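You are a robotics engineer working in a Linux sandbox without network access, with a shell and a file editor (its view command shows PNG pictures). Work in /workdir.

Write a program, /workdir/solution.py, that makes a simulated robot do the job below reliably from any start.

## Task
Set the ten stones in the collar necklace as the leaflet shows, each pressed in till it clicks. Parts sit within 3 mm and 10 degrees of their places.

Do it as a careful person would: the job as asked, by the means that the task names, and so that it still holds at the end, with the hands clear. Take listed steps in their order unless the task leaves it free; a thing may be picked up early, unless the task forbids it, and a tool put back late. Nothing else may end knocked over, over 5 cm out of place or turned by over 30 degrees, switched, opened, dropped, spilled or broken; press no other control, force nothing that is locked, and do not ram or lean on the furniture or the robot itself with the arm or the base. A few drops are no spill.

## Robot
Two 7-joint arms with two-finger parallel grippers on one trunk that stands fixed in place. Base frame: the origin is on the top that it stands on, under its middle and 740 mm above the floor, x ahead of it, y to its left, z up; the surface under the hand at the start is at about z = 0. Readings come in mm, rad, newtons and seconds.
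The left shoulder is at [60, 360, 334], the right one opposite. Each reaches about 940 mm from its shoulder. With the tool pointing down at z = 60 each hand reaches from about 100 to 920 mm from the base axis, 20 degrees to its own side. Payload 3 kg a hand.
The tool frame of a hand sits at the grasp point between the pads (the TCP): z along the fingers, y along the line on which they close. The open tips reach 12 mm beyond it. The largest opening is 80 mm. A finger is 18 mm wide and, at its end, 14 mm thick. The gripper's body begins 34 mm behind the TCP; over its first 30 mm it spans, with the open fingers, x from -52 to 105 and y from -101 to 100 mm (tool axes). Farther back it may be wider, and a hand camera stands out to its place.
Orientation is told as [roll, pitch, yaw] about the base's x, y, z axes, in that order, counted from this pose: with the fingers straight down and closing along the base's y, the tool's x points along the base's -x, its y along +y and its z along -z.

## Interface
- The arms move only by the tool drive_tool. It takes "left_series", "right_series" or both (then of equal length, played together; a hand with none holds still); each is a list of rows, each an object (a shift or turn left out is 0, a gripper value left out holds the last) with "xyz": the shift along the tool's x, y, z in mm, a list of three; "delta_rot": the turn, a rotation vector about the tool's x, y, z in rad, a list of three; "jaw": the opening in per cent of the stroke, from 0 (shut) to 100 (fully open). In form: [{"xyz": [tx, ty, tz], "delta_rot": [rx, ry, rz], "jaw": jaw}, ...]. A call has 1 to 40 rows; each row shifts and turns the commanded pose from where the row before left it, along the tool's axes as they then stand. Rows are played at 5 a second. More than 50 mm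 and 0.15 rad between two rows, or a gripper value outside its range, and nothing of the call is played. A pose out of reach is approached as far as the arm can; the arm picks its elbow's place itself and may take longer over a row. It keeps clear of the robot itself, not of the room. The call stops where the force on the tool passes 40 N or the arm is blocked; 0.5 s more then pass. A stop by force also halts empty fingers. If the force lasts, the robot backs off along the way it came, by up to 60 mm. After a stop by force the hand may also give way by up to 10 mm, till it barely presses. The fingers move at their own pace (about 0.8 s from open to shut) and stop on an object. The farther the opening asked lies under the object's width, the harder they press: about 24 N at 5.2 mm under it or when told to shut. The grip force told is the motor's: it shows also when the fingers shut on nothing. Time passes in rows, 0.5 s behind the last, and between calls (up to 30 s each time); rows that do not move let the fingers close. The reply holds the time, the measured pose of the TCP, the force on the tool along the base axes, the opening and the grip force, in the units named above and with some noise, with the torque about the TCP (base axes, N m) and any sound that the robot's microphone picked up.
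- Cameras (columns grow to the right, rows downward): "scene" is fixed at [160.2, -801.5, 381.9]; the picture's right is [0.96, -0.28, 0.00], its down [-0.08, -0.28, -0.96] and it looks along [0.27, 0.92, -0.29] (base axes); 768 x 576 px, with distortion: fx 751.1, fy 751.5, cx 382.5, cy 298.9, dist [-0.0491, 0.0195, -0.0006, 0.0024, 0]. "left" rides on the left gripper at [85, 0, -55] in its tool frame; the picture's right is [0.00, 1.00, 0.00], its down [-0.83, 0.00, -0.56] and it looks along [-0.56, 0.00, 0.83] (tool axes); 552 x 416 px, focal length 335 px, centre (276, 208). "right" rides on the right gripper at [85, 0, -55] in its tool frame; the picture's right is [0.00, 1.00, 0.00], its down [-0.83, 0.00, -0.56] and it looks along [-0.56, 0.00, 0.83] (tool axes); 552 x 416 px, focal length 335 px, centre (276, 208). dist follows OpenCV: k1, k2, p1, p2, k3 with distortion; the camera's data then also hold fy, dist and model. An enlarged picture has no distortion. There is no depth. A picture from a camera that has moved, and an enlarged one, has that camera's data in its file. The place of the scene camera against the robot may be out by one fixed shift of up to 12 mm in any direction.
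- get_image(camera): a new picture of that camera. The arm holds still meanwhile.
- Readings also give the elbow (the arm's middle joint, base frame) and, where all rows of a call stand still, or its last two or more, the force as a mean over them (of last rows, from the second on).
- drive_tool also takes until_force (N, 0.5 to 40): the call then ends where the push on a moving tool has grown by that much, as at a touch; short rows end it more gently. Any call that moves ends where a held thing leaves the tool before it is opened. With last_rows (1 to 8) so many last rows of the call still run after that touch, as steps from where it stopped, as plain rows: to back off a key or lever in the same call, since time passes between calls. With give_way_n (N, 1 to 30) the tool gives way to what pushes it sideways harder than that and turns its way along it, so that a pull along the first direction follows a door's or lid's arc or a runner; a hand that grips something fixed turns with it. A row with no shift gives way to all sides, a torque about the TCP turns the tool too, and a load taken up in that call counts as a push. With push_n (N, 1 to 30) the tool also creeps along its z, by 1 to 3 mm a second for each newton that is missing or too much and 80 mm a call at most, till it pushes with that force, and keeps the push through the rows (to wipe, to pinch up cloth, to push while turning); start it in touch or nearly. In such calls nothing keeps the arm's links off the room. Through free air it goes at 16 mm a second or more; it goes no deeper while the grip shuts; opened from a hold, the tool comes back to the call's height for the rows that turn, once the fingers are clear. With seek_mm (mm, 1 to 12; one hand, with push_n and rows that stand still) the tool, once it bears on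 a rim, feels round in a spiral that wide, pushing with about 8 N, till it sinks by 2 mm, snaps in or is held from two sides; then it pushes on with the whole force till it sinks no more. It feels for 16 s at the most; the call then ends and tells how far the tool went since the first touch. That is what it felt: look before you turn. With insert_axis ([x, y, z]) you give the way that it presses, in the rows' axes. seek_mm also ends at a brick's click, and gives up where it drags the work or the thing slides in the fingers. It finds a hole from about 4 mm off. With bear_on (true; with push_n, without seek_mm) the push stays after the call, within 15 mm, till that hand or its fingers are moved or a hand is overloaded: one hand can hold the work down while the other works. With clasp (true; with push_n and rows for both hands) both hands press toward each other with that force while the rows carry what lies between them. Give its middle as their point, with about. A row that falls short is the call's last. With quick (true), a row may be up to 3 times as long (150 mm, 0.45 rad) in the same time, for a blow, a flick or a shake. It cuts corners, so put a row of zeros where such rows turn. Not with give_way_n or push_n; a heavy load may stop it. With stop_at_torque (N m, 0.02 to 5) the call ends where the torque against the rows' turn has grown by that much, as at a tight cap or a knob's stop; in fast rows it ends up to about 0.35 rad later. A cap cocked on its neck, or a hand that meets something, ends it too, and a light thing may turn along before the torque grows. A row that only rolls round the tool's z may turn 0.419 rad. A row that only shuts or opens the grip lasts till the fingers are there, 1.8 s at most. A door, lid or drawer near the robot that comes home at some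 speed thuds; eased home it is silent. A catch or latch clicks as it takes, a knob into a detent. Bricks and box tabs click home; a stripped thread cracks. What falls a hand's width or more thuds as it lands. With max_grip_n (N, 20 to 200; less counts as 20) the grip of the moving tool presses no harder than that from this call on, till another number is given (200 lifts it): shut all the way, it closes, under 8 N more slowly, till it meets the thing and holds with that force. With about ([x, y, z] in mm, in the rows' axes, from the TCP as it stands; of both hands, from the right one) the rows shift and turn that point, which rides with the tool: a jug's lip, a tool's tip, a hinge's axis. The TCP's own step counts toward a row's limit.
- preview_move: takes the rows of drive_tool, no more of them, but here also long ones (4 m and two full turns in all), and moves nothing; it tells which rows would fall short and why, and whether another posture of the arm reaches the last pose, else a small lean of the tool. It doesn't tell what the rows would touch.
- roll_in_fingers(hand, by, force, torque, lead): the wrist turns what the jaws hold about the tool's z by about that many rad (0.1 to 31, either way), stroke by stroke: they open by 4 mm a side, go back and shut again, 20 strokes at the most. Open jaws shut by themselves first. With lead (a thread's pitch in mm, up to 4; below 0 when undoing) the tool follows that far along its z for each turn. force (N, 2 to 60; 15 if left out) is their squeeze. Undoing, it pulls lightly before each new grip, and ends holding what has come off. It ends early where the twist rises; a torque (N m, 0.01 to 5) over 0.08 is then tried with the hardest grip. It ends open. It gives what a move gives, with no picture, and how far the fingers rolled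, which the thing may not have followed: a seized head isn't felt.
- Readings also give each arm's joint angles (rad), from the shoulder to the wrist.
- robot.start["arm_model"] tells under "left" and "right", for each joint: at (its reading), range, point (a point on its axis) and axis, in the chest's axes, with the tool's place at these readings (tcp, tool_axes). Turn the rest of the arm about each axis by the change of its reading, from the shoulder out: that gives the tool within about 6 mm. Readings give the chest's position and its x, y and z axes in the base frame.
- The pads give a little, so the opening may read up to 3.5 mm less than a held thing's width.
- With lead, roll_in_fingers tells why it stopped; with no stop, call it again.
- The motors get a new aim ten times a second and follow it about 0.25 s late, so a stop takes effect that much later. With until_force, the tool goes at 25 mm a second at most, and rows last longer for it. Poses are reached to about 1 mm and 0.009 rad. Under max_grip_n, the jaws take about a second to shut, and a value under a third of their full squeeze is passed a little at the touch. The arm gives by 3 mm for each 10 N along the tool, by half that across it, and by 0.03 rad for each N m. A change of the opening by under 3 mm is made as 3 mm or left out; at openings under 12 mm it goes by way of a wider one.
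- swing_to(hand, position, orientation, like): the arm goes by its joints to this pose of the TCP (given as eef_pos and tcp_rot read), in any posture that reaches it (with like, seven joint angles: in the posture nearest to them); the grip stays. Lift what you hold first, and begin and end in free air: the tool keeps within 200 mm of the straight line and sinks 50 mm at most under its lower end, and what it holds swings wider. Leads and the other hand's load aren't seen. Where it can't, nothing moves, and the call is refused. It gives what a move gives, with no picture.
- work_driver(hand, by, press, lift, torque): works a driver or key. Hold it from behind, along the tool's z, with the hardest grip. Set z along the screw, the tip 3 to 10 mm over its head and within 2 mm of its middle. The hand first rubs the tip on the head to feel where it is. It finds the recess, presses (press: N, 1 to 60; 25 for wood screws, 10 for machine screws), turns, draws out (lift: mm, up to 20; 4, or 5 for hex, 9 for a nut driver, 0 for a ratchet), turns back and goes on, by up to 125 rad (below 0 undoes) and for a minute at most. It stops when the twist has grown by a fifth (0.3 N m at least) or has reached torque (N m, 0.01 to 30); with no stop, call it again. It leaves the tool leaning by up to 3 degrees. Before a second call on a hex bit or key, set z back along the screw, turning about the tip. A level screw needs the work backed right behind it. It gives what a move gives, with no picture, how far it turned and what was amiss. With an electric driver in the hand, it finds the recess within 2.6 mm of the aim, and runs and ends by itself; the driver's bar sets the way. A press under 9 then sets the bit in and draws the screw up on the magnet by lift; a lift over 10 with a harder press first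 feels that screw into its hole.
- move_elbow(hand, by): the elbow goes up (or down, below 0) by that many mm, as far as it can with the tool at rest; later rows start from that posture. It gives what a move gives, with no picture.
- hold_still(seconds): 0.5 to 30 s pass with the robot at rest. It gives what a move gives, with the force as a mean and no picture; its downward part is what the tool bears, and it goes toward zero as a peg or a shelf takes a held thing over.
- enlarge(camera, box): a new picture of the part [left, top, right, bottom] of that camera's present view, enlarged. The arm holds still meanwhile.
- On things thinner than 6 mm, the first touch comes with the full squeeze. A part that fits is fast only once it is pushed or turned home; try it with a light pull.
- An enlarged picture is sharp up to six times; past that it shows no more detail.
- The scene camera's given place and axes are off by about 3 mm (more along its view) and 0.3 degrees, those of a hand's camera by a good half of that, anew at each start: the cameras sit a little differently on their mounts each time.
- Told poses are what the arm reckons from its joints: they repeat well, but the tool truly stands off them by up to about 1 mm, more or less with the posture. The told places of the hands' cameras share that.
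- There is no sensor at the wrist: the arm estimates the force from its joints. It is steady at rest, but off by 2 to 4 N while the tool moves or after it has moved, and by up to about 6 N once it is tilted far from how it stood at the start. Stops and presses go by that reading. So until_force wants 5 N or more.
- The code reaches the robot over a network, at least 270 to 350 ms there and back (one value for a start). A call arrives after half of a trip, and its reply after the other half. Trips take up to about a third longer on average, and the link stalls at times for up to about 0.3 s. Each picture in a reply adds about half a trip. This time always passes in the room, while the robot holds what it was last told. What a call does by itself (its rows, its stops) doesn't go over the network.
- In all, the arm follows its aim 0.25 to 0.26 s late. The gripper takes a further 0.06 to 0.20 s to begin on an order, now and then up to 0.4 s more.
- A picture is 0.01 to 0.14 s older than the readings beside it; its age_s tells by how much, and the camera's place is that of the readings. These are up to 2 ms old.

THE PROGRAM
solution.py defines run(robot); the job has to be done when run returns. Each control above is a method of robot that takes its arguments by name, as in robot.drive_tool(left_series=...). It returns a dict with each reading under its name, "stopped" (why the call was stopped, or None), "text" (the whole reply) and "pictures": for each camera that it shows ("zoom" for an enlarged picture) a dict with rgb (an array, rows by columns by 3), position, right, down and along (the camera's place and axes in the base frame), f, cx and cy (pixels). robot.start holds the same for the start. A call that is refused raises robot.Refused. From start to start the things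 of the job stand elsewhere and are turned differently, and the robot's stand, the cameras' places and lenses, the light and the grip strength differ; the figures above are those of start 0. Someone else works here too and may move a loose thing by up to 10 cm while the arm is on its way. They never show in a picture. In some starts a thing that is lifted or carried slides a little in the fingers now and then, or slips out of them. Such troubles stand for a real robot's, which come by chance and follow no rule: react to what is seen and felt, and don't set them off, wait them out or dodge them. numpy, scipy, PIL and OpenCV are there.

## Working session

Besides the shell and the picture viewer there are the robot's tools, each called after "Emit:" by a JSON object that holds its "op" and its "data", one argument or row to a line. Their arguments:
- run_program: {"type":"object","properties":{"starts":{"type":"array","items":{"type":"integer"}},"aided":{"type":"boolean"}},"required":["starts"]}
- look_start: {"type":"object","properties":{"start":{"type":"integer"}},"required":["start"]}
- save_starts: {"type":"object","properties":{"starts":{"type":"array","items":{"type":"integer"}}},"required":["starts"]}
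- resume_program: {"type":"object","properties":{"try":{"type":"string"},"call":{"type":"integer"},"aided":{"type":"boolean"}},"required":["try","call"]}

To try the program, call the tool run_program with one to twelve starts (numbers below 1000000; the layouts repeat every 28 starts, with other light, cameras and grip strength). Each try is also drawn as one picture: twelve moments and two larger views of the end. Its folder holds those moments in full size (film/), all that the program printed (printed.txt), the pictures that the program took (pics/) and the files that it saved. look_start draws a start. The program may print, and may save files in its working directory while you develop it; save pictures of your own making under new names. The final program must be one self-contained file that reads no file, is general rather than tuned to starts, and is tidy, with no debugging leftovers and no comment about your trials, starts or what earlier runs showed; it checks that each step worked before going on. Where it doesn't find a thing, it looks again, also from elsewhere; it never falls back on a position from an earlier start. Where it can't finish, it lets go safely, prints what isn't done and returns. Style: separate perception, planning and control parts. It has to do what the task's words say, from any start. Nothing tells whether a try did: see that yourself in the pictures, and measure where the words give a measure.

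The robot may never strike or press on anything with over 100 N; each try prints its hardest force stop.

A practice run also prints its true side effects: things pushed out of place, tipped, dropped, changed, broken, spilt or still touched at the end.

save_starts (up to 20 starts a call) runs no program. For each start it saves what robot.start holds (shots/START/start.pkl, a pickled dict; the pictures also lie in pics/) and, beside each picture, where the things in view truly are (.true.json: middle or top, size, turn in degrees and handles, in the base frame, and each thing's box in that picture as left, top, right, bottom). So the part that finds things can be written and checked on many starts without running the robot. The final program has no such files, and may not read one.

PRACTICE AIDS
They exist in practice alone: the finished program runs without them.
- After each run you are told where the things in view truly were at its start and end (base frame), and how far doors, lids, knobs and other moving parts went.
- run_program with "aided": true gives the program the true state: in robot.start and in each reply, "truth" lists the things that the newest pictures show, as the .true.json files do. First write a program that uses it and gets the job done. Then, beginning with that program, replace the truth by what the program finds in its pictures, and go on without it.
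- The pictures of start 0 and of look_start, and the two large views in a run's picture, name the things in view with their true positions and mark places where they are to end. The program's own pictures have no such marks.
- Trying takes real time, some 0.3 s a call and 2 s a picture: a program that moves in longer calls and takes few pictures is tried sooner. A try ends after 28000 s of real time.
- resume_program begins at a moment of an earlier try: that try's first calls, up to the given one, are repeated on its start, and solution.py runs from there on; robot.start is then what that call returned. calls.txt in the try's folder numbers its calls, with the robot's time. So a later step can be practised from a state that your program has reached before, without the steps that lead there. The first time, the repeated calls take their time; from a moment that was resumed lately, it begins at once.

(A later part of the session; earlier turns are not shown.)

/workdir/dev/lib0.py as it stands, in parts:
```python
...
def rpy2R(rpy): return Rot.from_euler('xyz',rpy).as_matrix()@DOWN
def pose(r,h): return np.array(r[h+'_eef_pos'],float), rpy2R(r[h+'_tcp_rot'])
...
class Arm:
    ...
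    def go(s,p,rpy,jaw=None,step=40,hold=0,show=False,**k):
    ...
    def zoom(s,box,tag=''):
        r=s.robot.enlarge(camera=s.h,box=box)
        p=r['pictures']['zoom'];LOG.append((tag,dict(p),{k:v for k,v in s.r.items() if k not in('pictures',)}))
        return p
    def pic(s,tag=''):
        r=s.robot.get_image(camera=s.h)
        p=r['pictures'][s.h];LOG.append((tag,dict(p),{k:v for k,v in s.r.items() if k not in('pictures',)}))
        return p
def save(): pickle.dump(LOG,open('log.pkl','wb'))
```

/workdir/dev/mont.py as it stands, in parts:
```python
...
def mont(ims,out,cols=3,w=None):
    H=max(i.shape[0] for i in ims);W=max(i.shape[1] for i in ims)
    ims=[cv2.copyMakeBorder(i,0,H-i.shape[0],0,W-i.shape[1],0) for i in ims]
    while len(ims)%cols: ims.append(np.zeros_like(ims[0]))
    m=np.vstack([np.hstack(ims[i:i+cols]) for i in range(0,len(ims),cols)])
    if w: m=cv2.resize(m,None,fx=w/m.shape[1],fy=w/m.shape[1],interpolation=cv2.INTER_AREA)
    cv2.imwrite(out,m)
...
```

View /workdir/dev/a.png

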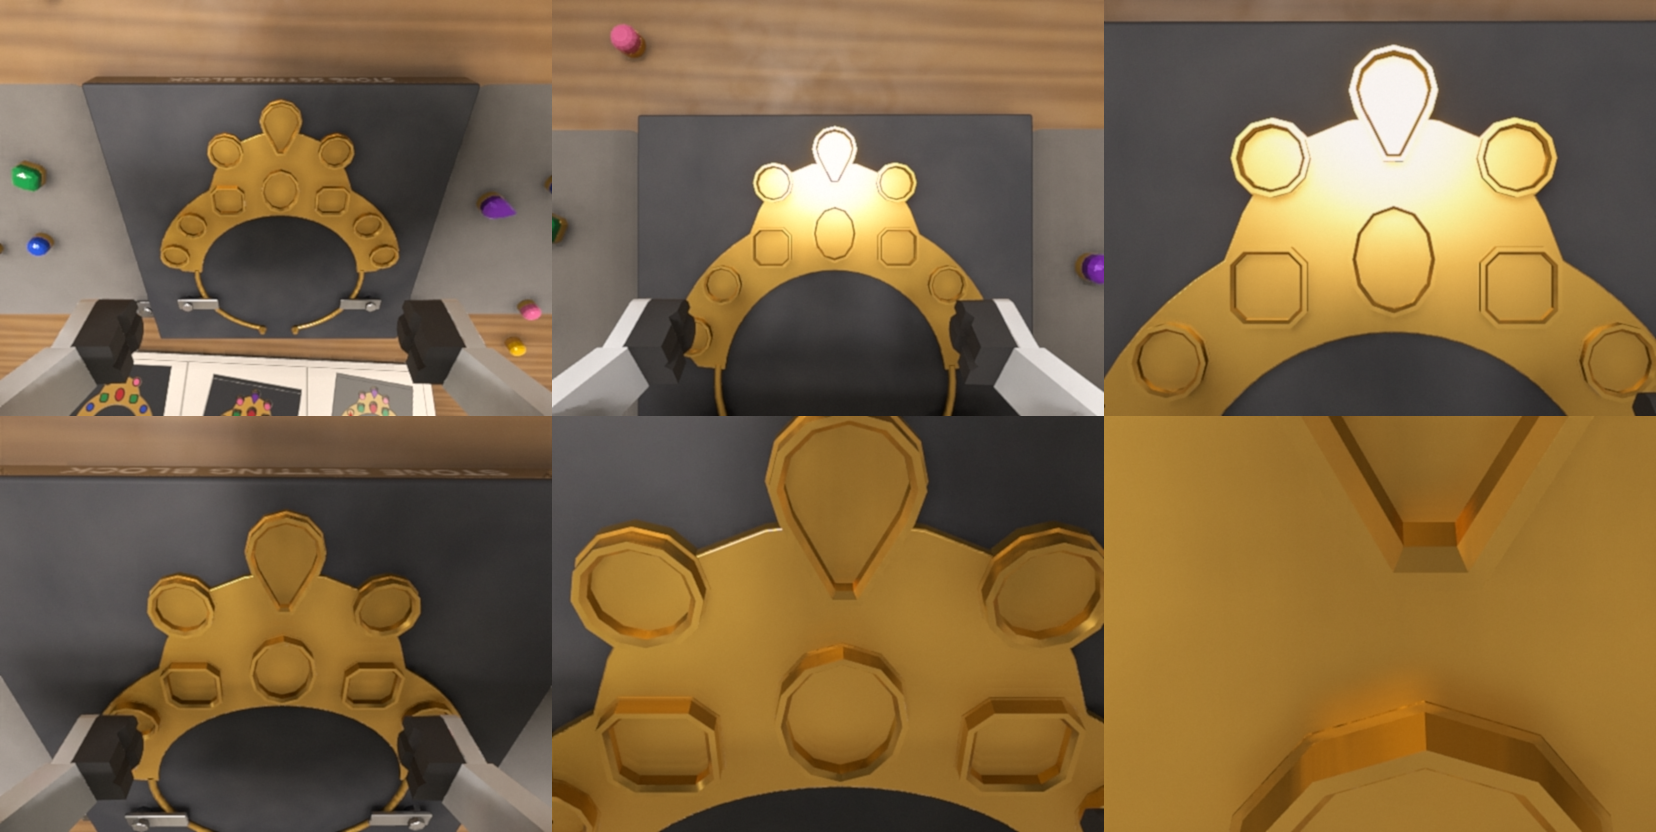

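View /workdir/dev/b.png

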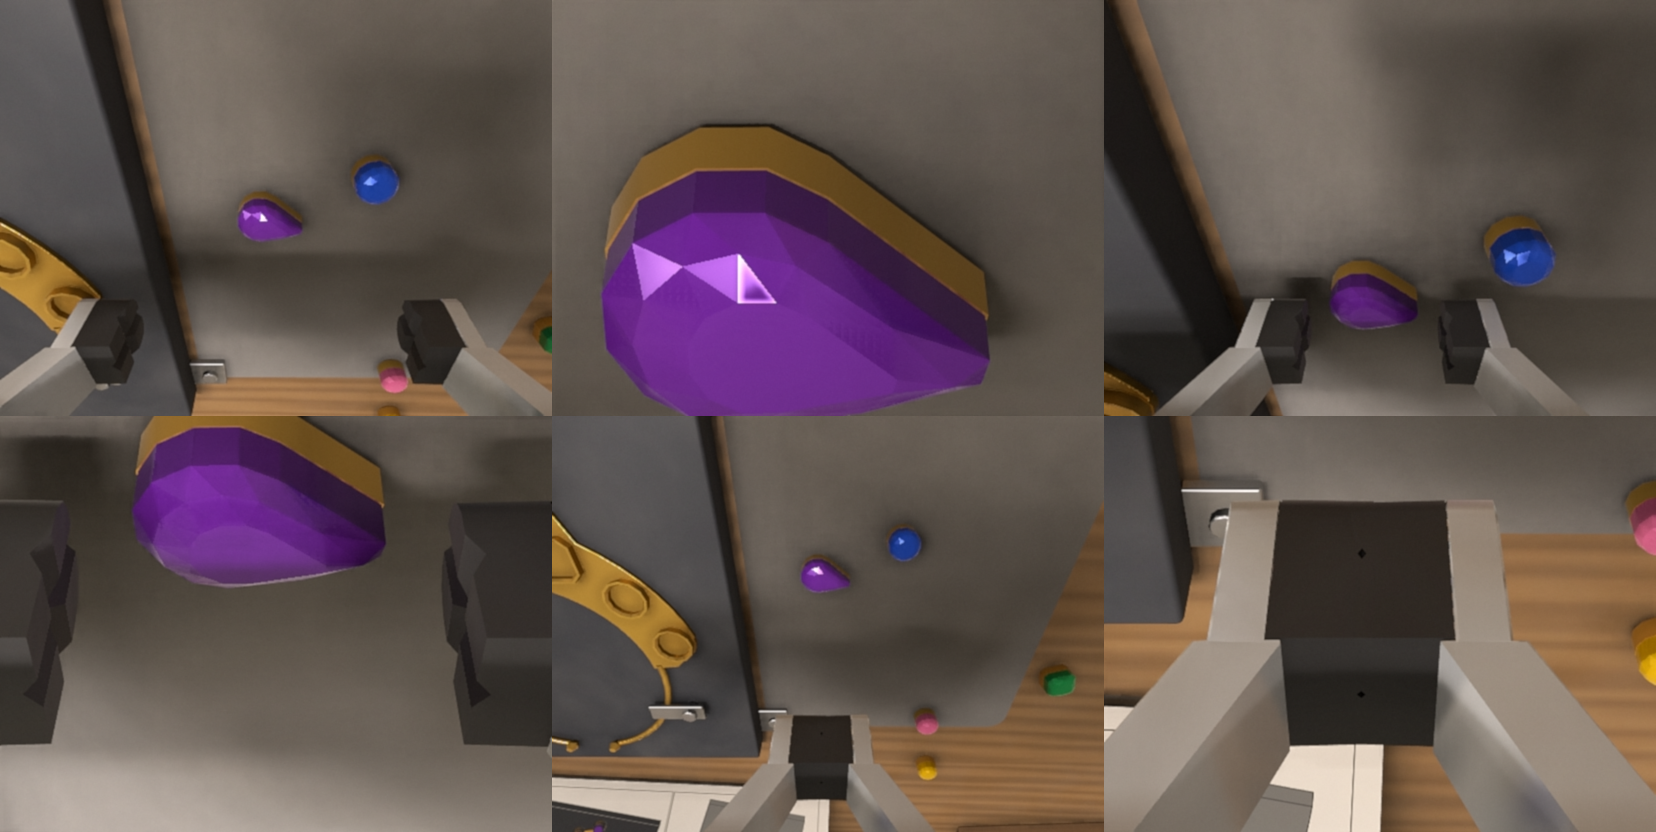

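```bash
cd /workdir && cat dev/lib0.py > solution.py; cat >> solution.py <<'E'
def run(robot):
    L=Arm(robot,'left');R=Arm(robot,'right')
    L.go([400,200,330],[0,0,0])
    c=np.array([335,-42,28.])
    def look(A,t,yaw,d,pitch=0):
        Rm=rpy2R([0,pitch,yaw]); cam=t-Rm@np.array([-0.56,0,0.83])*d
        A.go(cam-Rm@np.array([85,0,-55.]),[0,pitch,yaw],hold=2)
    for yaw in (0.7,0,-0.8,-1.57,-2.3,-3.1):
        look(L,c,yaw,190); L.pic(f'v{yaw}')
        for b in ([96,70,280,208],[272,70,456,208],[96,190,280,328],[272,190,456,328]): L.zoom(b,f'z{yaw}')
    look(L,c,-1.57,190)
    look(L,c,0,190,0.45); L.pic('top')
    for b in ([96,70,280,208],[272,70,456,208],[96,190,280,328],[272,190,456,328]): L.zoom(b,f'ztop')
    L.go([300,-45,80],[0,0,0])
    print('zero rows')
    for i in range(4):
        r=robot.drive_tool(left_series=[{'xyz':[0,0,0]}]);print(r['left_eef_pos'],r['left_tcp_rot'],r['left_ft_force'],r['t'])
    print('hold')
    for i in range(3):
        r=robot.hold_still(seconds=1);print(r['left_eef_pos'],r['left_tcp_rot'],r['left_ft_force'],r['t'])
    print('0.5 steps y')
    for i in range(8):
        r=robot.drive_tool(left_series=[{'xyz':[0,0.5,0]}]);print(r['left_eef_pos'],r['left_tcp_rot'],r['left_ft_force'],r['t'])
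    print('3 steps z')
    for i in range(8):
        r=robot.drive_tool(left_series=[{'xyz':[0,0,3]}]);print(r['left_eef_pos'],r['left_tcp_rot'],r['left_ft_force'],r['t'])
    print('20 steps z')
    for i in range(8):
        r=robot.drive_tool(left_series=[{'xyz':[0,0,-20 if i%2==0 else 20]}]);print(r['left_eef_pos'],r['left_tcp_rot'],r['left_ft_force'],r['t'])
    L.s=None;L.p,L.R=pose(r,'left')
    for i in range(6): L.go([300,-45,60],[0,0,0])
    save()
E
```

```text
(no output)
```

Emit:
{"op": "run_program", "data": {
  "starts": [9]
}}

```text
start 9: the program ran to its end; ended at 80 s after 82 calls; force stops 0; side effects: none; picture: runs/006_start9/film.png
truly, at the start (base frame, mm): oval stone middle [100.0, -197.0, 8.0], turned 122.0 degrees; pear stone middle [332.0, 132.0, 8.0], turned -14.0 degrees; square stone middle [412.0, 294.0, 8.0], turned -162.0 degrees; round stone middle [371.0, -244.0, 8.0], turned 179.0 degrees; round stone middle [516.0, 220.0, 8.0], turned -73.0 degrees; round stone middle [184.0, -173.0, 8.0], turned -124.0 degrees; square stone middle [305.0, -227.0, 8.0], turned -113.0 degrees; round stone middle [312.0, 173.0, 8.0], turned -96.0 degrees; round stone middle [377.0, -291.0, 8.0], turned 126.0 degrees; round stone middle [455.0, 209.0, 8.0], turned -25.0 degrees; sealed paste carton middle [690.0, 360.0, 45.0], turned -86.0 degrees; leaflet middle [636.0, -82.0, 133.0], turned -95.0 degrees; end loop middle [425.0, -656.0, 16.0], turned -90.0 degrees
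truly, at the end (base frame, mm): oval stone middle [100.0, -197.0, 8.0], turned 122.0 degrees; pear stone middle [332.0, 132.0, 8.0], turned -14.0 degrees; square stone middle [412.0, 294.0, 8.0], turned -162.0 degrees; round stone middle [371.0, -244.0, 8.0], turned 179.0 degrees; round stone middle [184.0, -173.0, 8.0], turned -124.0 degrees; square stone middle [305.0, -227.0, 8.0], turned -113.0 degrees; round stone middle [312.0, 173.0, 8.0], turned -96.0 degrees; round stone middle [377.0, -291.0, 8.0], turned 126.0 degrees; leaflet middle [636.0, -82.0, 133.0], turned -95.0 degrees; end loop middle [425.0, -656.0, 16.0], turned -90.0 degrees
 0.002] [1.4, 1.3, -0.8] 46.5
[299.7, -44.8, 79.9] [0.002, -0.003, 0.002] [1.5, 1.4, -0.5] 48.3
[299.7, -44.8, 79.9] [0.002, -0.003, 0.002] [1.4, 1.5, -0.7] 50.1
0.5 steps y
[299.7, -44.8, 79.9] [0.002, -0.003, 0.002] [1.4, 1.5, -0.5] 51.1
[299.8, -43.4, 79.9] [0.002, -0.003, 0.002] [1.4, 1.1, -0.8] 52.1
[299.7, -43.5, 79.9] [0.002, -0.003, 0.002] [1.3, 1.3, -0.7] 53.0
[299.9, -42.7, 79.7] [0.002, -0.003, 0.002] [0.9, 1.1, -0.8] 54.0
[299.9, -42.7, 79.7] [0.002, -0.003, 0.002] [0.9, 1.0, -0.8] 55.0
[300.1, -41.8, 79.6] [0.002, -0.003, 0.002] [0.9, 0.5, -1.0] 56.0
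[300.1, -41.8, 79.5] [0.002, -0.003, 0.002] [1.0, 0.5, -1.0] 57.0
[300.1, -40.5, 79.8] [0.002, -0.003, 0.002] [1.0, 0.0, -1.4] 58.0
3 steps z
[300.1, -40.6, 77.1] [0.002, -0.003, 0.0] [0.9, 0.5, -0.4] 59.0
[300.1, -40.6, 73.9] [0.002, -0.003, 0.0] [0.4, 0.5, -0.6] 60.0
[300.3, -40.7, 71.0] [0.002, -0.003, 0.002] [0.3, 1.3, -0.2] 61.0
[300.1, -40.7, 67.9] [0.002, -0.003, 0.0] [0.1, 1.0, -0.5] 62.0
[300.1, -40.7, 64.9] [0.002, -0.003, 0.0] [0.1, 1.0, 0.0] 62.9
[300.3, -40.4, 62.3] [0.002, -0.003, 0.002] [-0.2, 1.5, -0.1] 63.9
[300.1, -40.7, 59.3] [0.002, -0.003, 0.002] [1.1, 1.3, -0.6] 64.9
[300.1, -40.7, 56.3] [0.002, -0.003, 0.0] [0.9, 1.3, -0.2] 65.9
20 steps z
[300.0, -39.9, 75.6] [0.002, -0.003, 0.002] [1.5, 0.8, -1.0] 66.9
[299.5, -40.5, 55.6] [0.002, -0.001, 0.0] [0.0, 1.4, -0.8] 67.9
[300.1, -40.6, 75.8] [0.002, -0.003, 0.0] [2.7, 2.2, -1.6] 68.9
[299.8, -40.1, 56.2] [0.002, -0.001, 0.0] [1.7, 1.1, -0.3] 69.9
[300.7, -40.2, 76.5] [0.002, -0.003, 0.0] [2.5, 0.3, -2.0] 70.9
[299.9, -40.8, 56.1] [0.002, -0.001, 0.002] [1.6, 1.4, 0.4] 71.8
[299.9, -40.2, 75.5] [0.002, -0.003, 0.0] [1.4, 0.5, -1.5] 72.8
[300.1, -40.5, 55.5] [0.002, -0.001, 0.002] [0.7, 1.9, -0.7] 73.8
go left [300 -45  60] [0 0 0] -> [300.8, -45.2, 60.8] [0.002, -0.003, 0.002] F [0.7, 1.3, -3.5] gap 79.9 0.1 t 74.8 None []
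go left [300 -45  60] [0 0 0] -> [299.4, -45.0, 59.7] [0.002, -0.003, 0.0] F [1.1, 1.0, -2.3] gap 79.9 0.1 t 75.8 None []
go left [300 -45  60] [0 0 0] -> [299.7, -45.0, 59.7] [0.002, 0.005, 0.0] F [0.8, 1.0, -2.3] gap 79.9 0.0 t 76.8 None []
go left [300 -45  60] [0 0 0] -> [300.1, -44.7, 60.0] [-0.007, -0.002, 0.002] F [0.1, 1.1, -1.7] gap 79.9 0.0 t 77.8 None []
go left [300 -45  60] [0 0 0] -> [300.1, -45.0, 60.0] [0.002, -0.003, -0.008] F [-0.1, 0.5, -1.7] gap 79.9 0.1 t 78.8 None []
go left [300 -45  60] [0 0 0] -> [300.3, -44.9, 60.0] [0.002, 0.006, 0.002] F [-0.2, 0.6, -1.6] gap 79.9 0.0 t 79.8 None []
```

```bash
cd /workdir; cat runs/006_start9/printed.txt | cut -c1-170
```

```text
go left [400 200 330] [0 0 0] -> [399.9, 199.8, 329.3] [0.0, -0.005, 0.0] F [1.1, 1.7, -0.6] gap 79.9 0.2 t 1.9 None []
go left [318.6 -55.8 130.7] [0.  0.  0.7] -> [317.5, -55.4, 131.8] [0.002, 0.004, 0.702] F [1.0, 1.7, -0.5] gap 79.9 0.1 t 4.9 None []
go left [313.6 -42.  130.7] [0 0 0] -> [314.0, -42.5, 130.9] [-0.002, 0.002, -0.002] F [1.4, 1.4, -0.6] gap 79.9 0.1 t 9.4 None []
go left [320.1 -26.6 130.7] [ 0.   0.  -0.8] -> [320.3, -26.6, 130.7] [0.004, 0.004, -0.801] F [1.5, -0.5, -1.0] gap 79.9 0.1 t 14.0 None []
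go left [335.  -20.6 130.7] [ 0.    0.   -1.57] -> [335.3, -20.5, 130.7] [0.004, -0.003, -1.566] F [0.4, 0.2, -0.9] gap 79.9 0.1 t 18.6 None []
go left [349.3 -26.  130.7] [ 0.   0.  -2.3] -> [349.4, -25.9, 130.8] [-0.002, -0.002, -2.301] F [0.7, 0.8, -1.7] gap 79.9 0.0 t 23.2 None []
go left [356.4 -41.1 130.7] [ 0.   0.  -3.1] -> [356.0, -41.7, 131.0] [-0.004, 0.0, -3.101] F [2.2, 0.3, -1.4] gap 79.9 0.0 t 27.7 None []
go left [335.  -20.6 130.7] [ 0.    0.   -1.57] -> [335.2, -20.9, 130.8] [-0.002, -0.005, -1.569] F [1.7, 0.4, -0.8] gap 79.9 0.2 t 33.3 None []
go left [360.4 -42.  129.8] [0.   0.45 0.  ] -> [360.1, -41.8, 129.8] [-0.002, 0.45, -0.003] F [1.2, 0.8, -1.9] gap 79.9 0.1 t 36.9 None []
go left [300 -45  80] [0 0 0] -> [299.3, -44.9, 79.8] [0.002, -0.003, 0.002] F [1.0, 1.2, -0.7] gap 79.9 0.0 t 40.8 None []
zero rows
[299.7, -44.8, 79.9] [0.002, -0.003, 0.002] [1.4, 1.4, -0.8] 41.8
[299.7, -44.8, 79.9] [0.002, -0.003, 0.002] [1.6, 1.2, -0.6] 42.8
[299.7, -44.8, 79.9] [0.002, -0.003, 0.002] [1.4, 1.3, -0.6] 43.7
[299.7, -44.8, 79.9] [0.002, -0.003, 0.002] [1.4, 1.5, -0.9] 44.7
hold
[299.7, -44.8, 79.9] [0.002, -0.003, 0.002] [1.4, 1.3, -0.8] 46.5
[299.7, -44.8, 79.9] [0.002, -0.003, 0.002] [1.5, 1.4, -0.5] 48.3
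[299.7, -44.8, 79.9] [0.002, -0.003, 0.002] [1.4, 1.5, -0.7] 50.1
0.5 steps y
[299.7, -44.8, 79.9] [0.002, -0.003, 0.002] [1.4, 1.5, -0.5] 51.1
[299.8, -43.4, 79.9] [0.002, -0.003, 0.002] [1.4, 1.1, -0.8] 52.1
[299.7, -43.5, 79.9] [0.002, -0.003, 0.002] [1.3, 1.3, -0.7] 53.0
[299.9, -42.7, 79.7] [0.002, -0.003, 0.002] [0.9, 1.1, -0.8] 54.0
[299.9, -42.7, 79.7] [0.002, -0.003, 0.002] [0.9, 1.0, -0.8] 55.0
[300.1, -41.8, 79.6] [0.002, -0.003, 0.002] [0.9, 0.5, -1.0] 56.0
[300.1, -41.8, 79.5] [0.002, -0.003, 0.002] [1.0, 0.5, -1.0] 57.0
[300.1, -40.5, 79.8] [0.002, -0.003, 0.002] [1.0, 0.0, -1.4] 58.0
3 steps z
[300.1, -40.6, 77.1] [0.002, -0.003, 0.0] [0.9, 0.5, -0.4] 59.0
[300.1, -40.6, 73.9] [0.002, -0.003, 0.0] [0.4, 0.5, -0.6] 60.0
[300.3, -40.7, 71.0] [0.002, -0.003, 0.002] [0.3, 1.3, -0.2] 61.0
[300.1, -40.7, 67.9] [0.002, -0.003, 0.0] [0.1, 1.0, -0.5] 62.0
[300.1, -40.7, 64.9] [0.002, -0.003, 0.0] [0.1, 1.0, 0.0] 62.9
[300.3, -40.4, 62.3] [0.002, -0.003, 0.002] [-0.2, 1.5, -0.1] 63.9
[300.1, -40.7, 59.3] [0.002, -0.003, 0.002] [1.1, 1.3, -0.6] 64.9
[300.1, -40.7, 56.3] [0.002, -0.003, 0.0] [0.9, 1.3, -0.2] 65.9
20 steps z
[300.0, -39.9, 75.6] [0.002, -0.003, 0.002] [1.5, 0.8, -1.0] 66.9
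[299.5, -40.5, 55.6] [0.002, -0.001, 0.0] [0.0, 1.4, -0.8] 67.9
[300.1, -40.6, 75.8] [0.002, -0.003, 0.0] [2.7, 2.2, -1.6] 68.9
[299.8, -40.1, 56.2] [0.002, -0.001, 0.0] [1.7, 1.1, -0.3] 69.9
[300.7, -40.2, 76.5] [0.002, -0.003, 0.0] [2.5, 0.3, -2.0] 70.9
[299.9, -40.8, 56.1] [0.002, -0.001, 0.002] [1.6, 1.4, 0.4] 71.8
[299.9, -40.2, 75.5] [0.002, -0.003, 0.0] [1.4, 0.5, -1.5] 72.8
[300.1, -40.5, 55.5] [0.002, -0.001, 0.002] [0.7, 1.9, -0.7] 73.8
go left [300 -45  60] [0 0 0] -> [300.8, -45.2, 60.8] [0.002, -0.003, 0.002] F [0.7, 1.3, -3.5] gap 79.9 0.1 t 74.8 None []
go left [300 -45  60] [0 0 0] -> [299.4, -45.0, 59.7] [0.002, -0.003, 0.0] F [1.1, 1.0, -2.3] gap 79.9 0.1 t 75.8 None []
go left [300 -45  60] [0 0 0] -> [299.7, -45.0, 59.7] [0.002, 0.005, 0.0] F [0.8, 1.0, -2.3] gap 79.9 0.0 t 76.8 None []
go left [300 -45  60] [0 0 0] -> [300.1, -44.7, 60.0] [-0.007, -0.002, 0.002] F [0.1, 1.1, -1.7] gap 79.9 0.0 t 77.8 None []
go left [300 -45  60] [0 0 0] -> [300.1, -45.0, 60.0] [0.002, -0.003, -0.008] F [-0.1, 0.5, -1.7] gap 79.9 0.1 t 78.8 None []
go left [300 -45  60] [0 0 0] -> [300.3, -44.9, 60.0] [0.002, 0.006, 0.002] F [-0.2, 0.6, -1.6] gap 79.9 0.0 t 79.8 None []
```

```bash
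cd /workdir && cat > dev/geo.py <<'E'
import numpy as np,cv2,pickle
def proj(p,X):
    d=X-p['position'];z=d@p['along']
    return np.stack([p['cx']+p['f']*(d@p['right'])/z,p['cy']+p['f']*(d@p['down'])/z],-1)
def rect(p,z,x0,x1,y0,y1,res):
    xs=x1-np.arange(int((x1-x0)*res))/res;ys=y1-np.arange(int((y1-y0)*res))/res
    X=np.stack(np.broadcast_arrays(xs[:,None],ys[None],z),-1).astype(float)
    uv=proj(p,X).astype(np.float32)-0.5
    return cv2.remap(p['rgb'],uv[...,0],uv[...,1],cv2.INTER_LINEAR)
E
python3 -c "
import sys;sys.path.insert(0,'dev')
from geo import *;from mont import *
L=pickle.load(open('runs/006_start9/log.pkl','rb'))
mont([p['rgb'][:,:,::-1] for t,p,r in L if t[0] in 'vt'],'dev/a.png',4)
V=[p for t,p,r in L if t[0] in 'vt']
for z in np.arange(14,34,2):
    a=[rect(p,z,260,400,-140,60,2).astype(float) for p in V[:6]]
    a=np.array([ (x[...,0]-x[...,2])/(x.sum(-1)+1)>0.2 for x in a]).astype(float)
    print(z,a.std(0).mean())
"
```

```text
14 0.15647119715359323
16 0.13980889220545406
18 0.12376033203074116
20 0.10979535794606106
22 0.10172436369563875
24 0.10206278974087843
26 0.10882954255980214
28 0.11929335175122514
30 0.1319156201812052
32 0.14554722703691617
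```

View /workdir/dev/a.png

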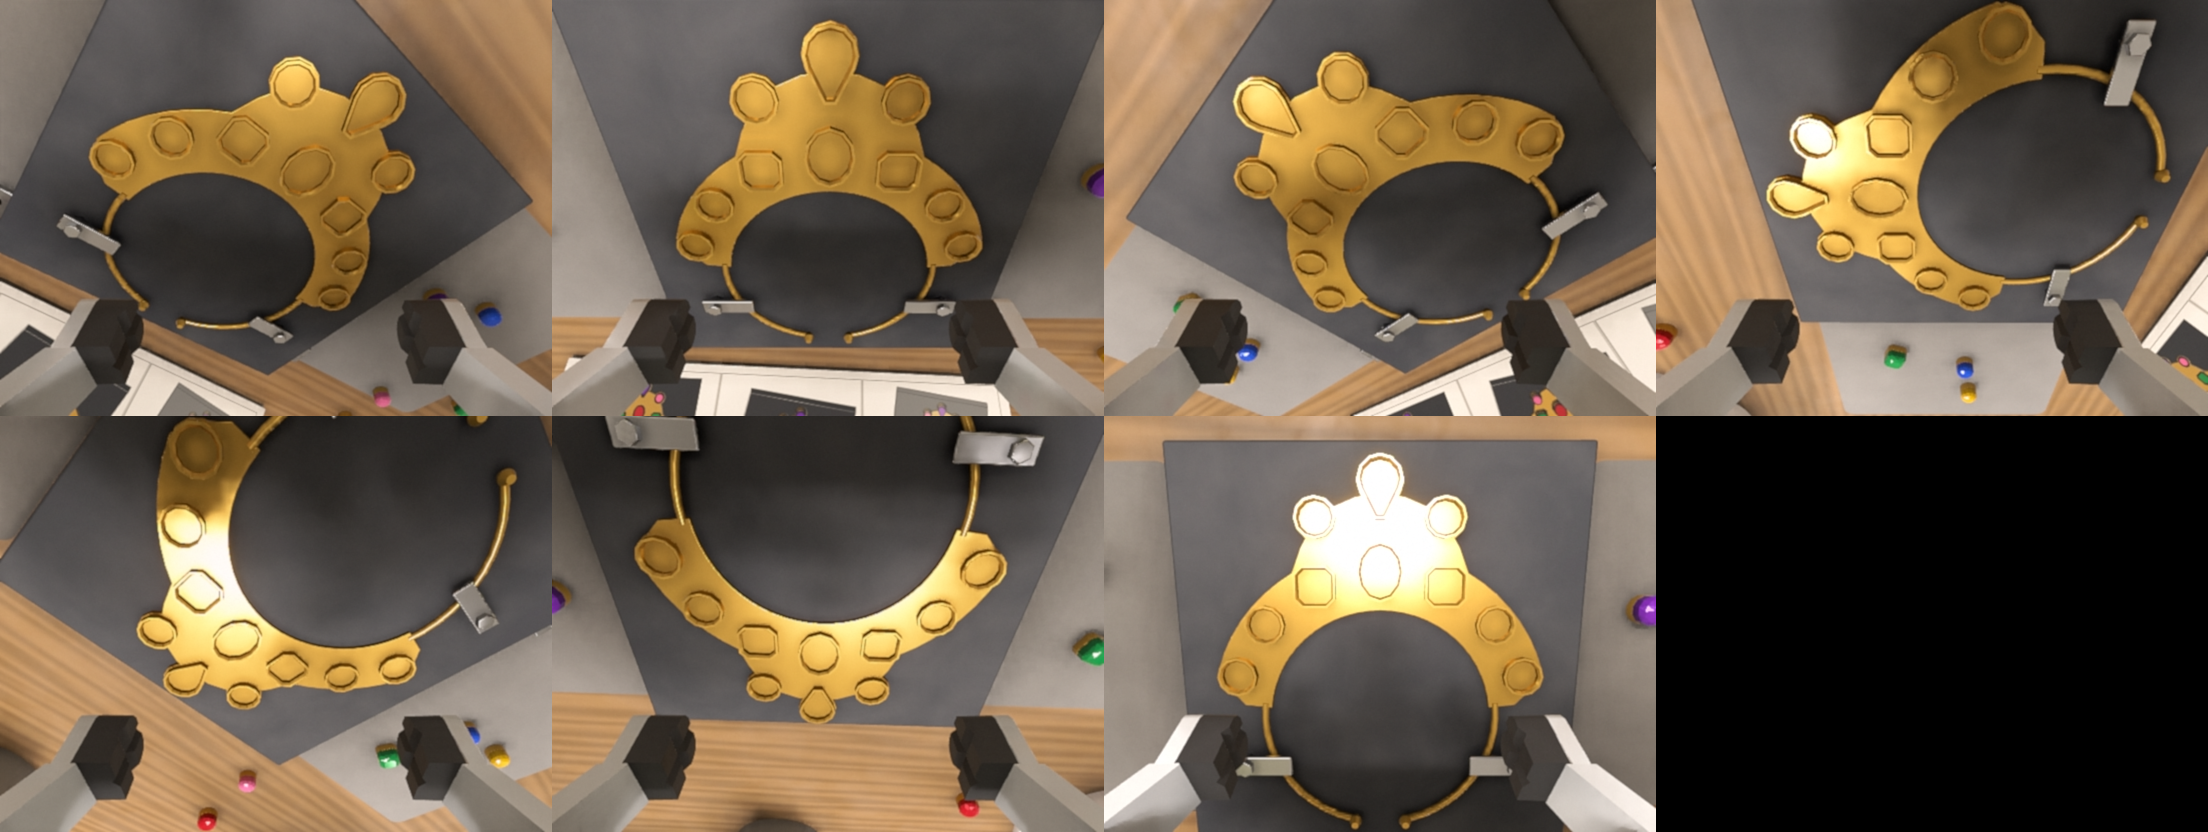

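```bash
cd /workdir && python3 -c "
import sys;sys.path.insert(0,'dev')
from geo import *;from mont import *
L=pickle.load(open('runs/006_start9/log.pkl','rb'))
Z=[p for t,p,r in L if t=='z0']
x0,x1,y0,y1,res=255,405,-150,70,8
out=None
for p in Z:
    a=rect(p,26,x0,x1,y0,y1,res)
    m=cv2.erode((a.sum(-1)>0).astype(np.uint8),np.ones((5,5)))>0
    if out is None: out=a.copy()
    out[m]=a[m]
out=out[:,:,::-1].copy()
for x in range(260,405,10):
    v=int((x1-x)*res);cv2.putText(out,str(x),(0,v+4),0,0.45,(255,255,255))
    for y in range(-150,70,10):
        u=int((y1-y)*res);cv2.circle(out,(u,v),1,(255,255,0),-1)
for y in range(-150,70,10): cv2.putText(out,str(y),(int((y1-y)*res)-12,12),0,0.45,(255,255,255))
cv2.imwrite('dev/a.png',out)
"
```

```text
(no output)
```

View /workdir/dev/a.png

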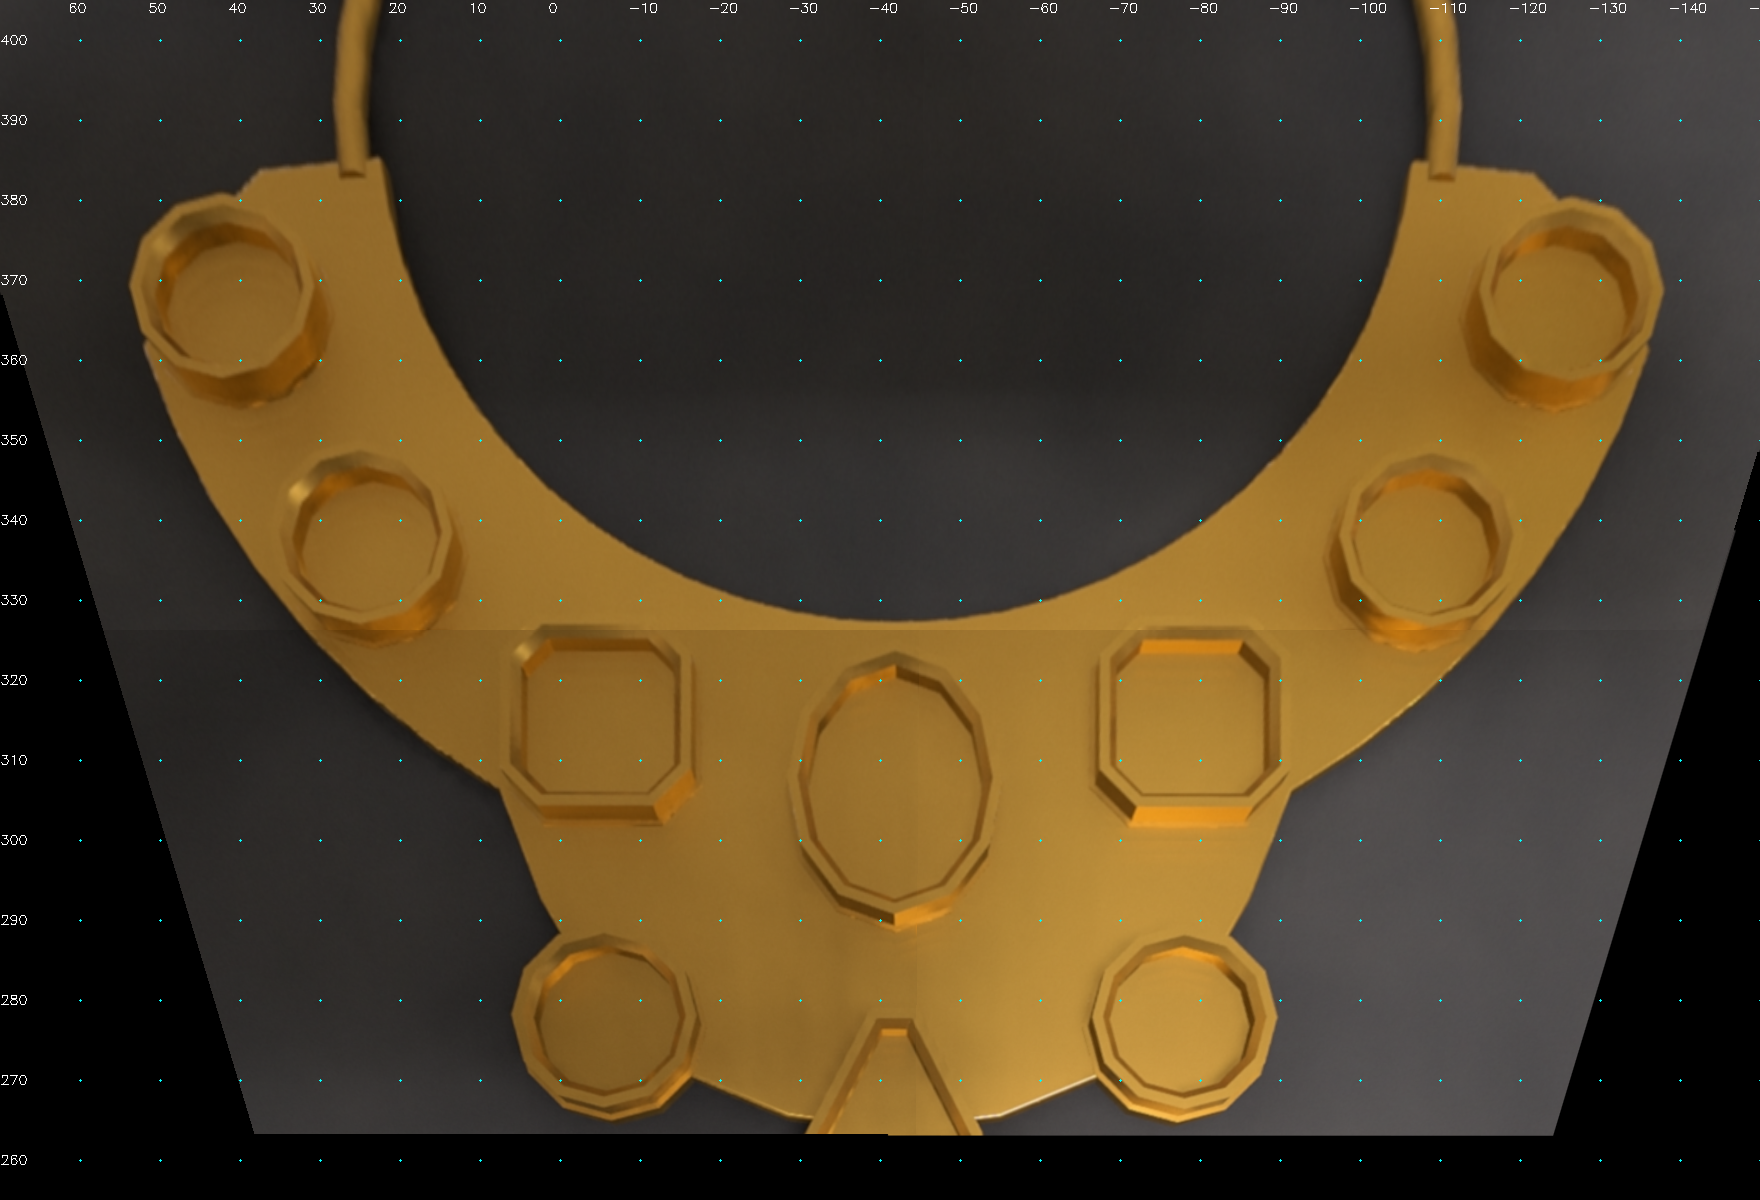

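```bash
cd /workdir && cat >> dev/lib0.py <<'E'
def look(A,t,yaw,d,pitch=0,tilt_ray=0.0):
    Rm=rpy2R([0,pitch,yaw]); ray=Rot.from_rotvec([0,tilt_ray,0]).apply([-0.56,0,0.83]);cam=np.array(t,float)-Rm@ray*d
    A.go(cam-Rm@np.array([85,0,-55.]),[0,pitch,yaw],hold=2)
def zoom_at(A,t,w,tag):
    p,R=pose(A.r,A.h);d=R.T@(np.array(t,float)-p)-np.array([85,0,-55.])
    z=d@[-0.56,0,0.83];u=276+335*d[1]/z;v=208+335*(d@[-0.83,0,-0.56])/z
    hw=max(335*w/z/2,46);hh=hw*416/552
    u=np.clip(u,hw,552-hw);v=np.clip(v,hh,416-hh)
    return A.zoom([int(u-hw),int(v-hh),int(u+hw),int(v+hh)],tag)
E
cat dev/lib0.py > solution.py; cat >> solution.py <<'E'
def run(robot):
    L=Arm(robot,'left');R=Arm(robot,'right')
    L.go([400,200,330],[0,0,0])
    for yaw in (0,-1.57,-3.1):
        look(L,[285,-42,25],yaw,125); L.pic(f'v{yaw}')
        for n,t in dict(pear=[258,-42,25],pinkL=[277,-6,25],oval=[307,-42,25],sq=[315,-78,25]).items(): zoom_at(L,t,48,f'{n}{yaw}')
    look(L,[285,-42,25],-1.57,125)
    L.go([340,100,120],[0,0,0])
    for n,t in dict(pear=[332,132,8],rnd=[312,173,8],sq=[412,294,8]).items():
        for yaw in (0.8,0,-0.8,-1.57,-2.3):
            look(L,t,yaw,135); zoom_at(L,t,40,f's{n}{yaw}')
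        look(L,t,-1.57,135)
        look(L,t,0,150,0.55); zoom_at(L,t,40,f's{n}top')
        look(L,t,0,135,0,-0.3); zoom_at(L,t,40,f's{n}low')
        L.go([t[0],t[1],100],[0,0,0])
    save()
E
```

```text
(no output)
```

Emit:
{"op": "run_program", "data": {
  "starts": [9]
}}

```text
start 9: the program ran to its end; ended at 98 s after 69 calls; force stops 0; side effects: none; picture: runs/007_start9/film.png
truly, at the start (base frame, mm): oval stone middle [100.0, -197.0, 8.0], turned 122.0 degrees; pear stone middle [332.0, 132.0, 8.0], turned -14.0 degrees; square stone middle [412.0, 294.0, 8.0], turned -162.0 degrees; round stone middle [371.0, -244.0, 8.0], turned 179.0 degrees; round stone middle [516.0, 220.0, 8.0], turned -73.0 degrees; round stone middle [184.0, -173.0, 8.0], turned -124.0 degrees; square stone middle [305.0, -227.0, 8.0], turned -113.0 degrees; round stone middle [312.0, 173.0, 8.0], turned -96.0 degrees; round stone middle [377.0, -291.0, 8.0], turned 126.0 degrees; round stone middle [455.0, 209.0, 8.0], turned -25.0 degrees; sealed paste carton middle [690.0, 360.0, 45.0], turned -86.0 degrees; leaflet middle [636.0, -82.0, 133.0], turned -95.0 degrees; end loop middle [425.0, -656.0, 16.0], turned -90.0 degrees
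truly, at the end (base frame, mm): oval stone middle [100.0, -197.0, 8.0], turned 122.0 degrees; pear stone middle [332.0, 132.0, 8.0], turned -14.0 degrees; square stone middle [412.0, 294.0, 8.0], turned -162.0 degrees; round stone middle [371.0, -244.0, 8.0], turned 179.0 degrees; round stone middle [516.0, 220.0, 8.0], turned -73.0 degrees; round stone middle [184.0, -173.0, 8.0], turned -124.0 degrees; square stone middle [305.0, -227.0, 8.0], turned -113.0 degrees; round stone middle [312.0, 173.0, 8.0], turned -96.0 degrees; round stone middle [377.0, -291.0, 8.0], turned 126.0 degrees; round stone middle [455.0, 209.0, 8.0], turned -25.0 degrees; sealed paste carton middle [690.0, 360.0, 45.0], turned -86.0 degrees; leaflet middle [636.0, -82.0, 133.0], turned -95.0 degrees; end loop middle [425.0, -656.0, 16.0], turned -90.0 degrees
.002, -0.006] F [0.8, 1.4, -1.3] gap 79.9 0.2 t 49.4 None []
go left [318.5 179.7  65. ] [0.  0.  0.8] -> [318.4, 179.9, 64.5] [-0.003, 0.003, 0.802] F [2.7, 0.8, -0.3] gap 79.9 0.1 t 51.8 None []
go left [321.4 173.   65. ] [0 0 0] -> [321.4, 172.7, 65.2] [0.005, -0.004, 0.004] F [-0.9, 2.5, -1.6] gap 79.9 0.0 t 54.6 None []
go left [318.5 166.3  65. ] [ 0.   0.  -0.8] -> [319.0, 166.6, 65.2] [-0.003, 0.003, -0.805] F [1.5, 1.2, -0.6] gap 79.9 0.1 t 57.4 None []
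go left [312.  163.6  65. ] [ 0.    0.   -1.57] -> [312.2, 163.6, 65.2] [0.0, 0.002, -1.571] F [0.9, 1.3, -1.6] gap 79.9 0.0 t 60.3 None []
go left [305.7 166.   65. ] [ 0.   0.  -2.3] -> [305.6, 165.5, 64.8] [0.006, 0.002, -2.297] F [1.6, 0.6, -1.7] gap 79.9 0.1 t 63.1 None []
go left [312.  163.6  65. ] [ 0.    0.   -1.57] -> [312.0, 164.2, 65.4] [-0.003, -0.004, -1.569] F [0.7, 1.0, -1.3] gap 79.9 0.2 t 65.9 None []
go left [349.2 173.   66.7] [0.   0.55 0.  ] -> [348.8, 172.8, 66.7] [0.003, 0.548, -0.002] F [2.3, 0.6, -1.7] gap 79.9 0.0 t 69.5 None []
go left [291.7 173.   37.7] [0 0 0] -> [291.9, 172.8, 37.5] [0.0, 0.002, 0.002] F [2.0, 1.6, -0.4] gap 79.9 0.1 t 72.2 None []
go left [312 173 100] [0 0 0] -> [312.5, 173.4, 100.6] [-0.002, 0.002, 0.002] F [-0.3, 0.9, -2.0] gap 79.9 0.0 t 74.0 None []
go left [418.5 300.7  65. ] [0.  0.  0.8] -> [418.7, 300.1, 65.3] [0.001, 0.0, 0.796] F [0.6, 0.8, -0.1] gap 79.9 0.1 t 76.4 None []
go left [421.4 294.   65. ] [0 0 0] -> [421.0, 293.4, 64.9] [0.004, 0.0, 0.004] F [1.1, 2.3, -0.5] gap 79.9 0.1 t 79.2 None []
go left [418.5 287.3  65. ] [ 0.   0.  -0.8] -> [418.7, 287.6, 64.8] [0.002, -0.007, -0.803] F [0.8, 2.3, -1.5] gap 79.9 0.2 t 82.1 None []
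go left [412.  284.6  65. ] [ 0.    0.   -1.57] -> [412.0, 285.2, 65.5] [-0.004, 0.0, -1.567] F [2.1, 1.0, -1.1] gap 79.9 0.1 t 84.9 None []
go left [405.7 287.   65. ] [ 0.   0.  -2.3] -> [405.9, 286.1, 64.6] [-0.002, 0.004, -2.304] F [1.6, 0.2, -1.5] gap 79.9 0.0 t 87.7 None []
go left [412.  284.6  65. ] [ 0.    0.   -1.57] -> [412.1, 285.2, 65.5] [0.0, -0.003, -1.567] F [-0.9, 1.5, -0.9] gap 79.9 0.0 t 90.5 None []
go left [449.2 294.   66.7] [0.   0.55 0.  ] -> [448.5, 293.9, 66.3] [0.002, 0.548, -0.003] F [2.2, -0.7, -0.8] gap 79.9 0.0 t 94.1 None []
go left [391.7 294.   37.7] [0 0 0] -> [392.3, 294.3, 38.1] [-0.003, 0.003, 0.007] F [1.6, 2.1, -1.3] gap 79.9 0.0 t 96.5 None []
go left [412 294 100] [0 0 0] -> [411.2, 293.5, 99.9] [0.002, 0.002, -0.004] F [0.8, 1.1, -2.2] gap 79.9 0.0 t 98.2 None []
```

```bash
cd /workdir && python3 -c "
import sys;sys.path.insert(0,'dev')
from geo import *;from mont import *
L=pickle.load(open('runs/007_start9/log.pkl','rb'))
mont([p['rgb'][:,:,::-1] for t,p,r in L[:15] if t[0]!='v'],'dev/a.png',4)
mont([p['rgb'][:,:,::-1] for t,p,r in L[15:]],'dev/b.png',7,2300)
"
```

```text
(no output)
```

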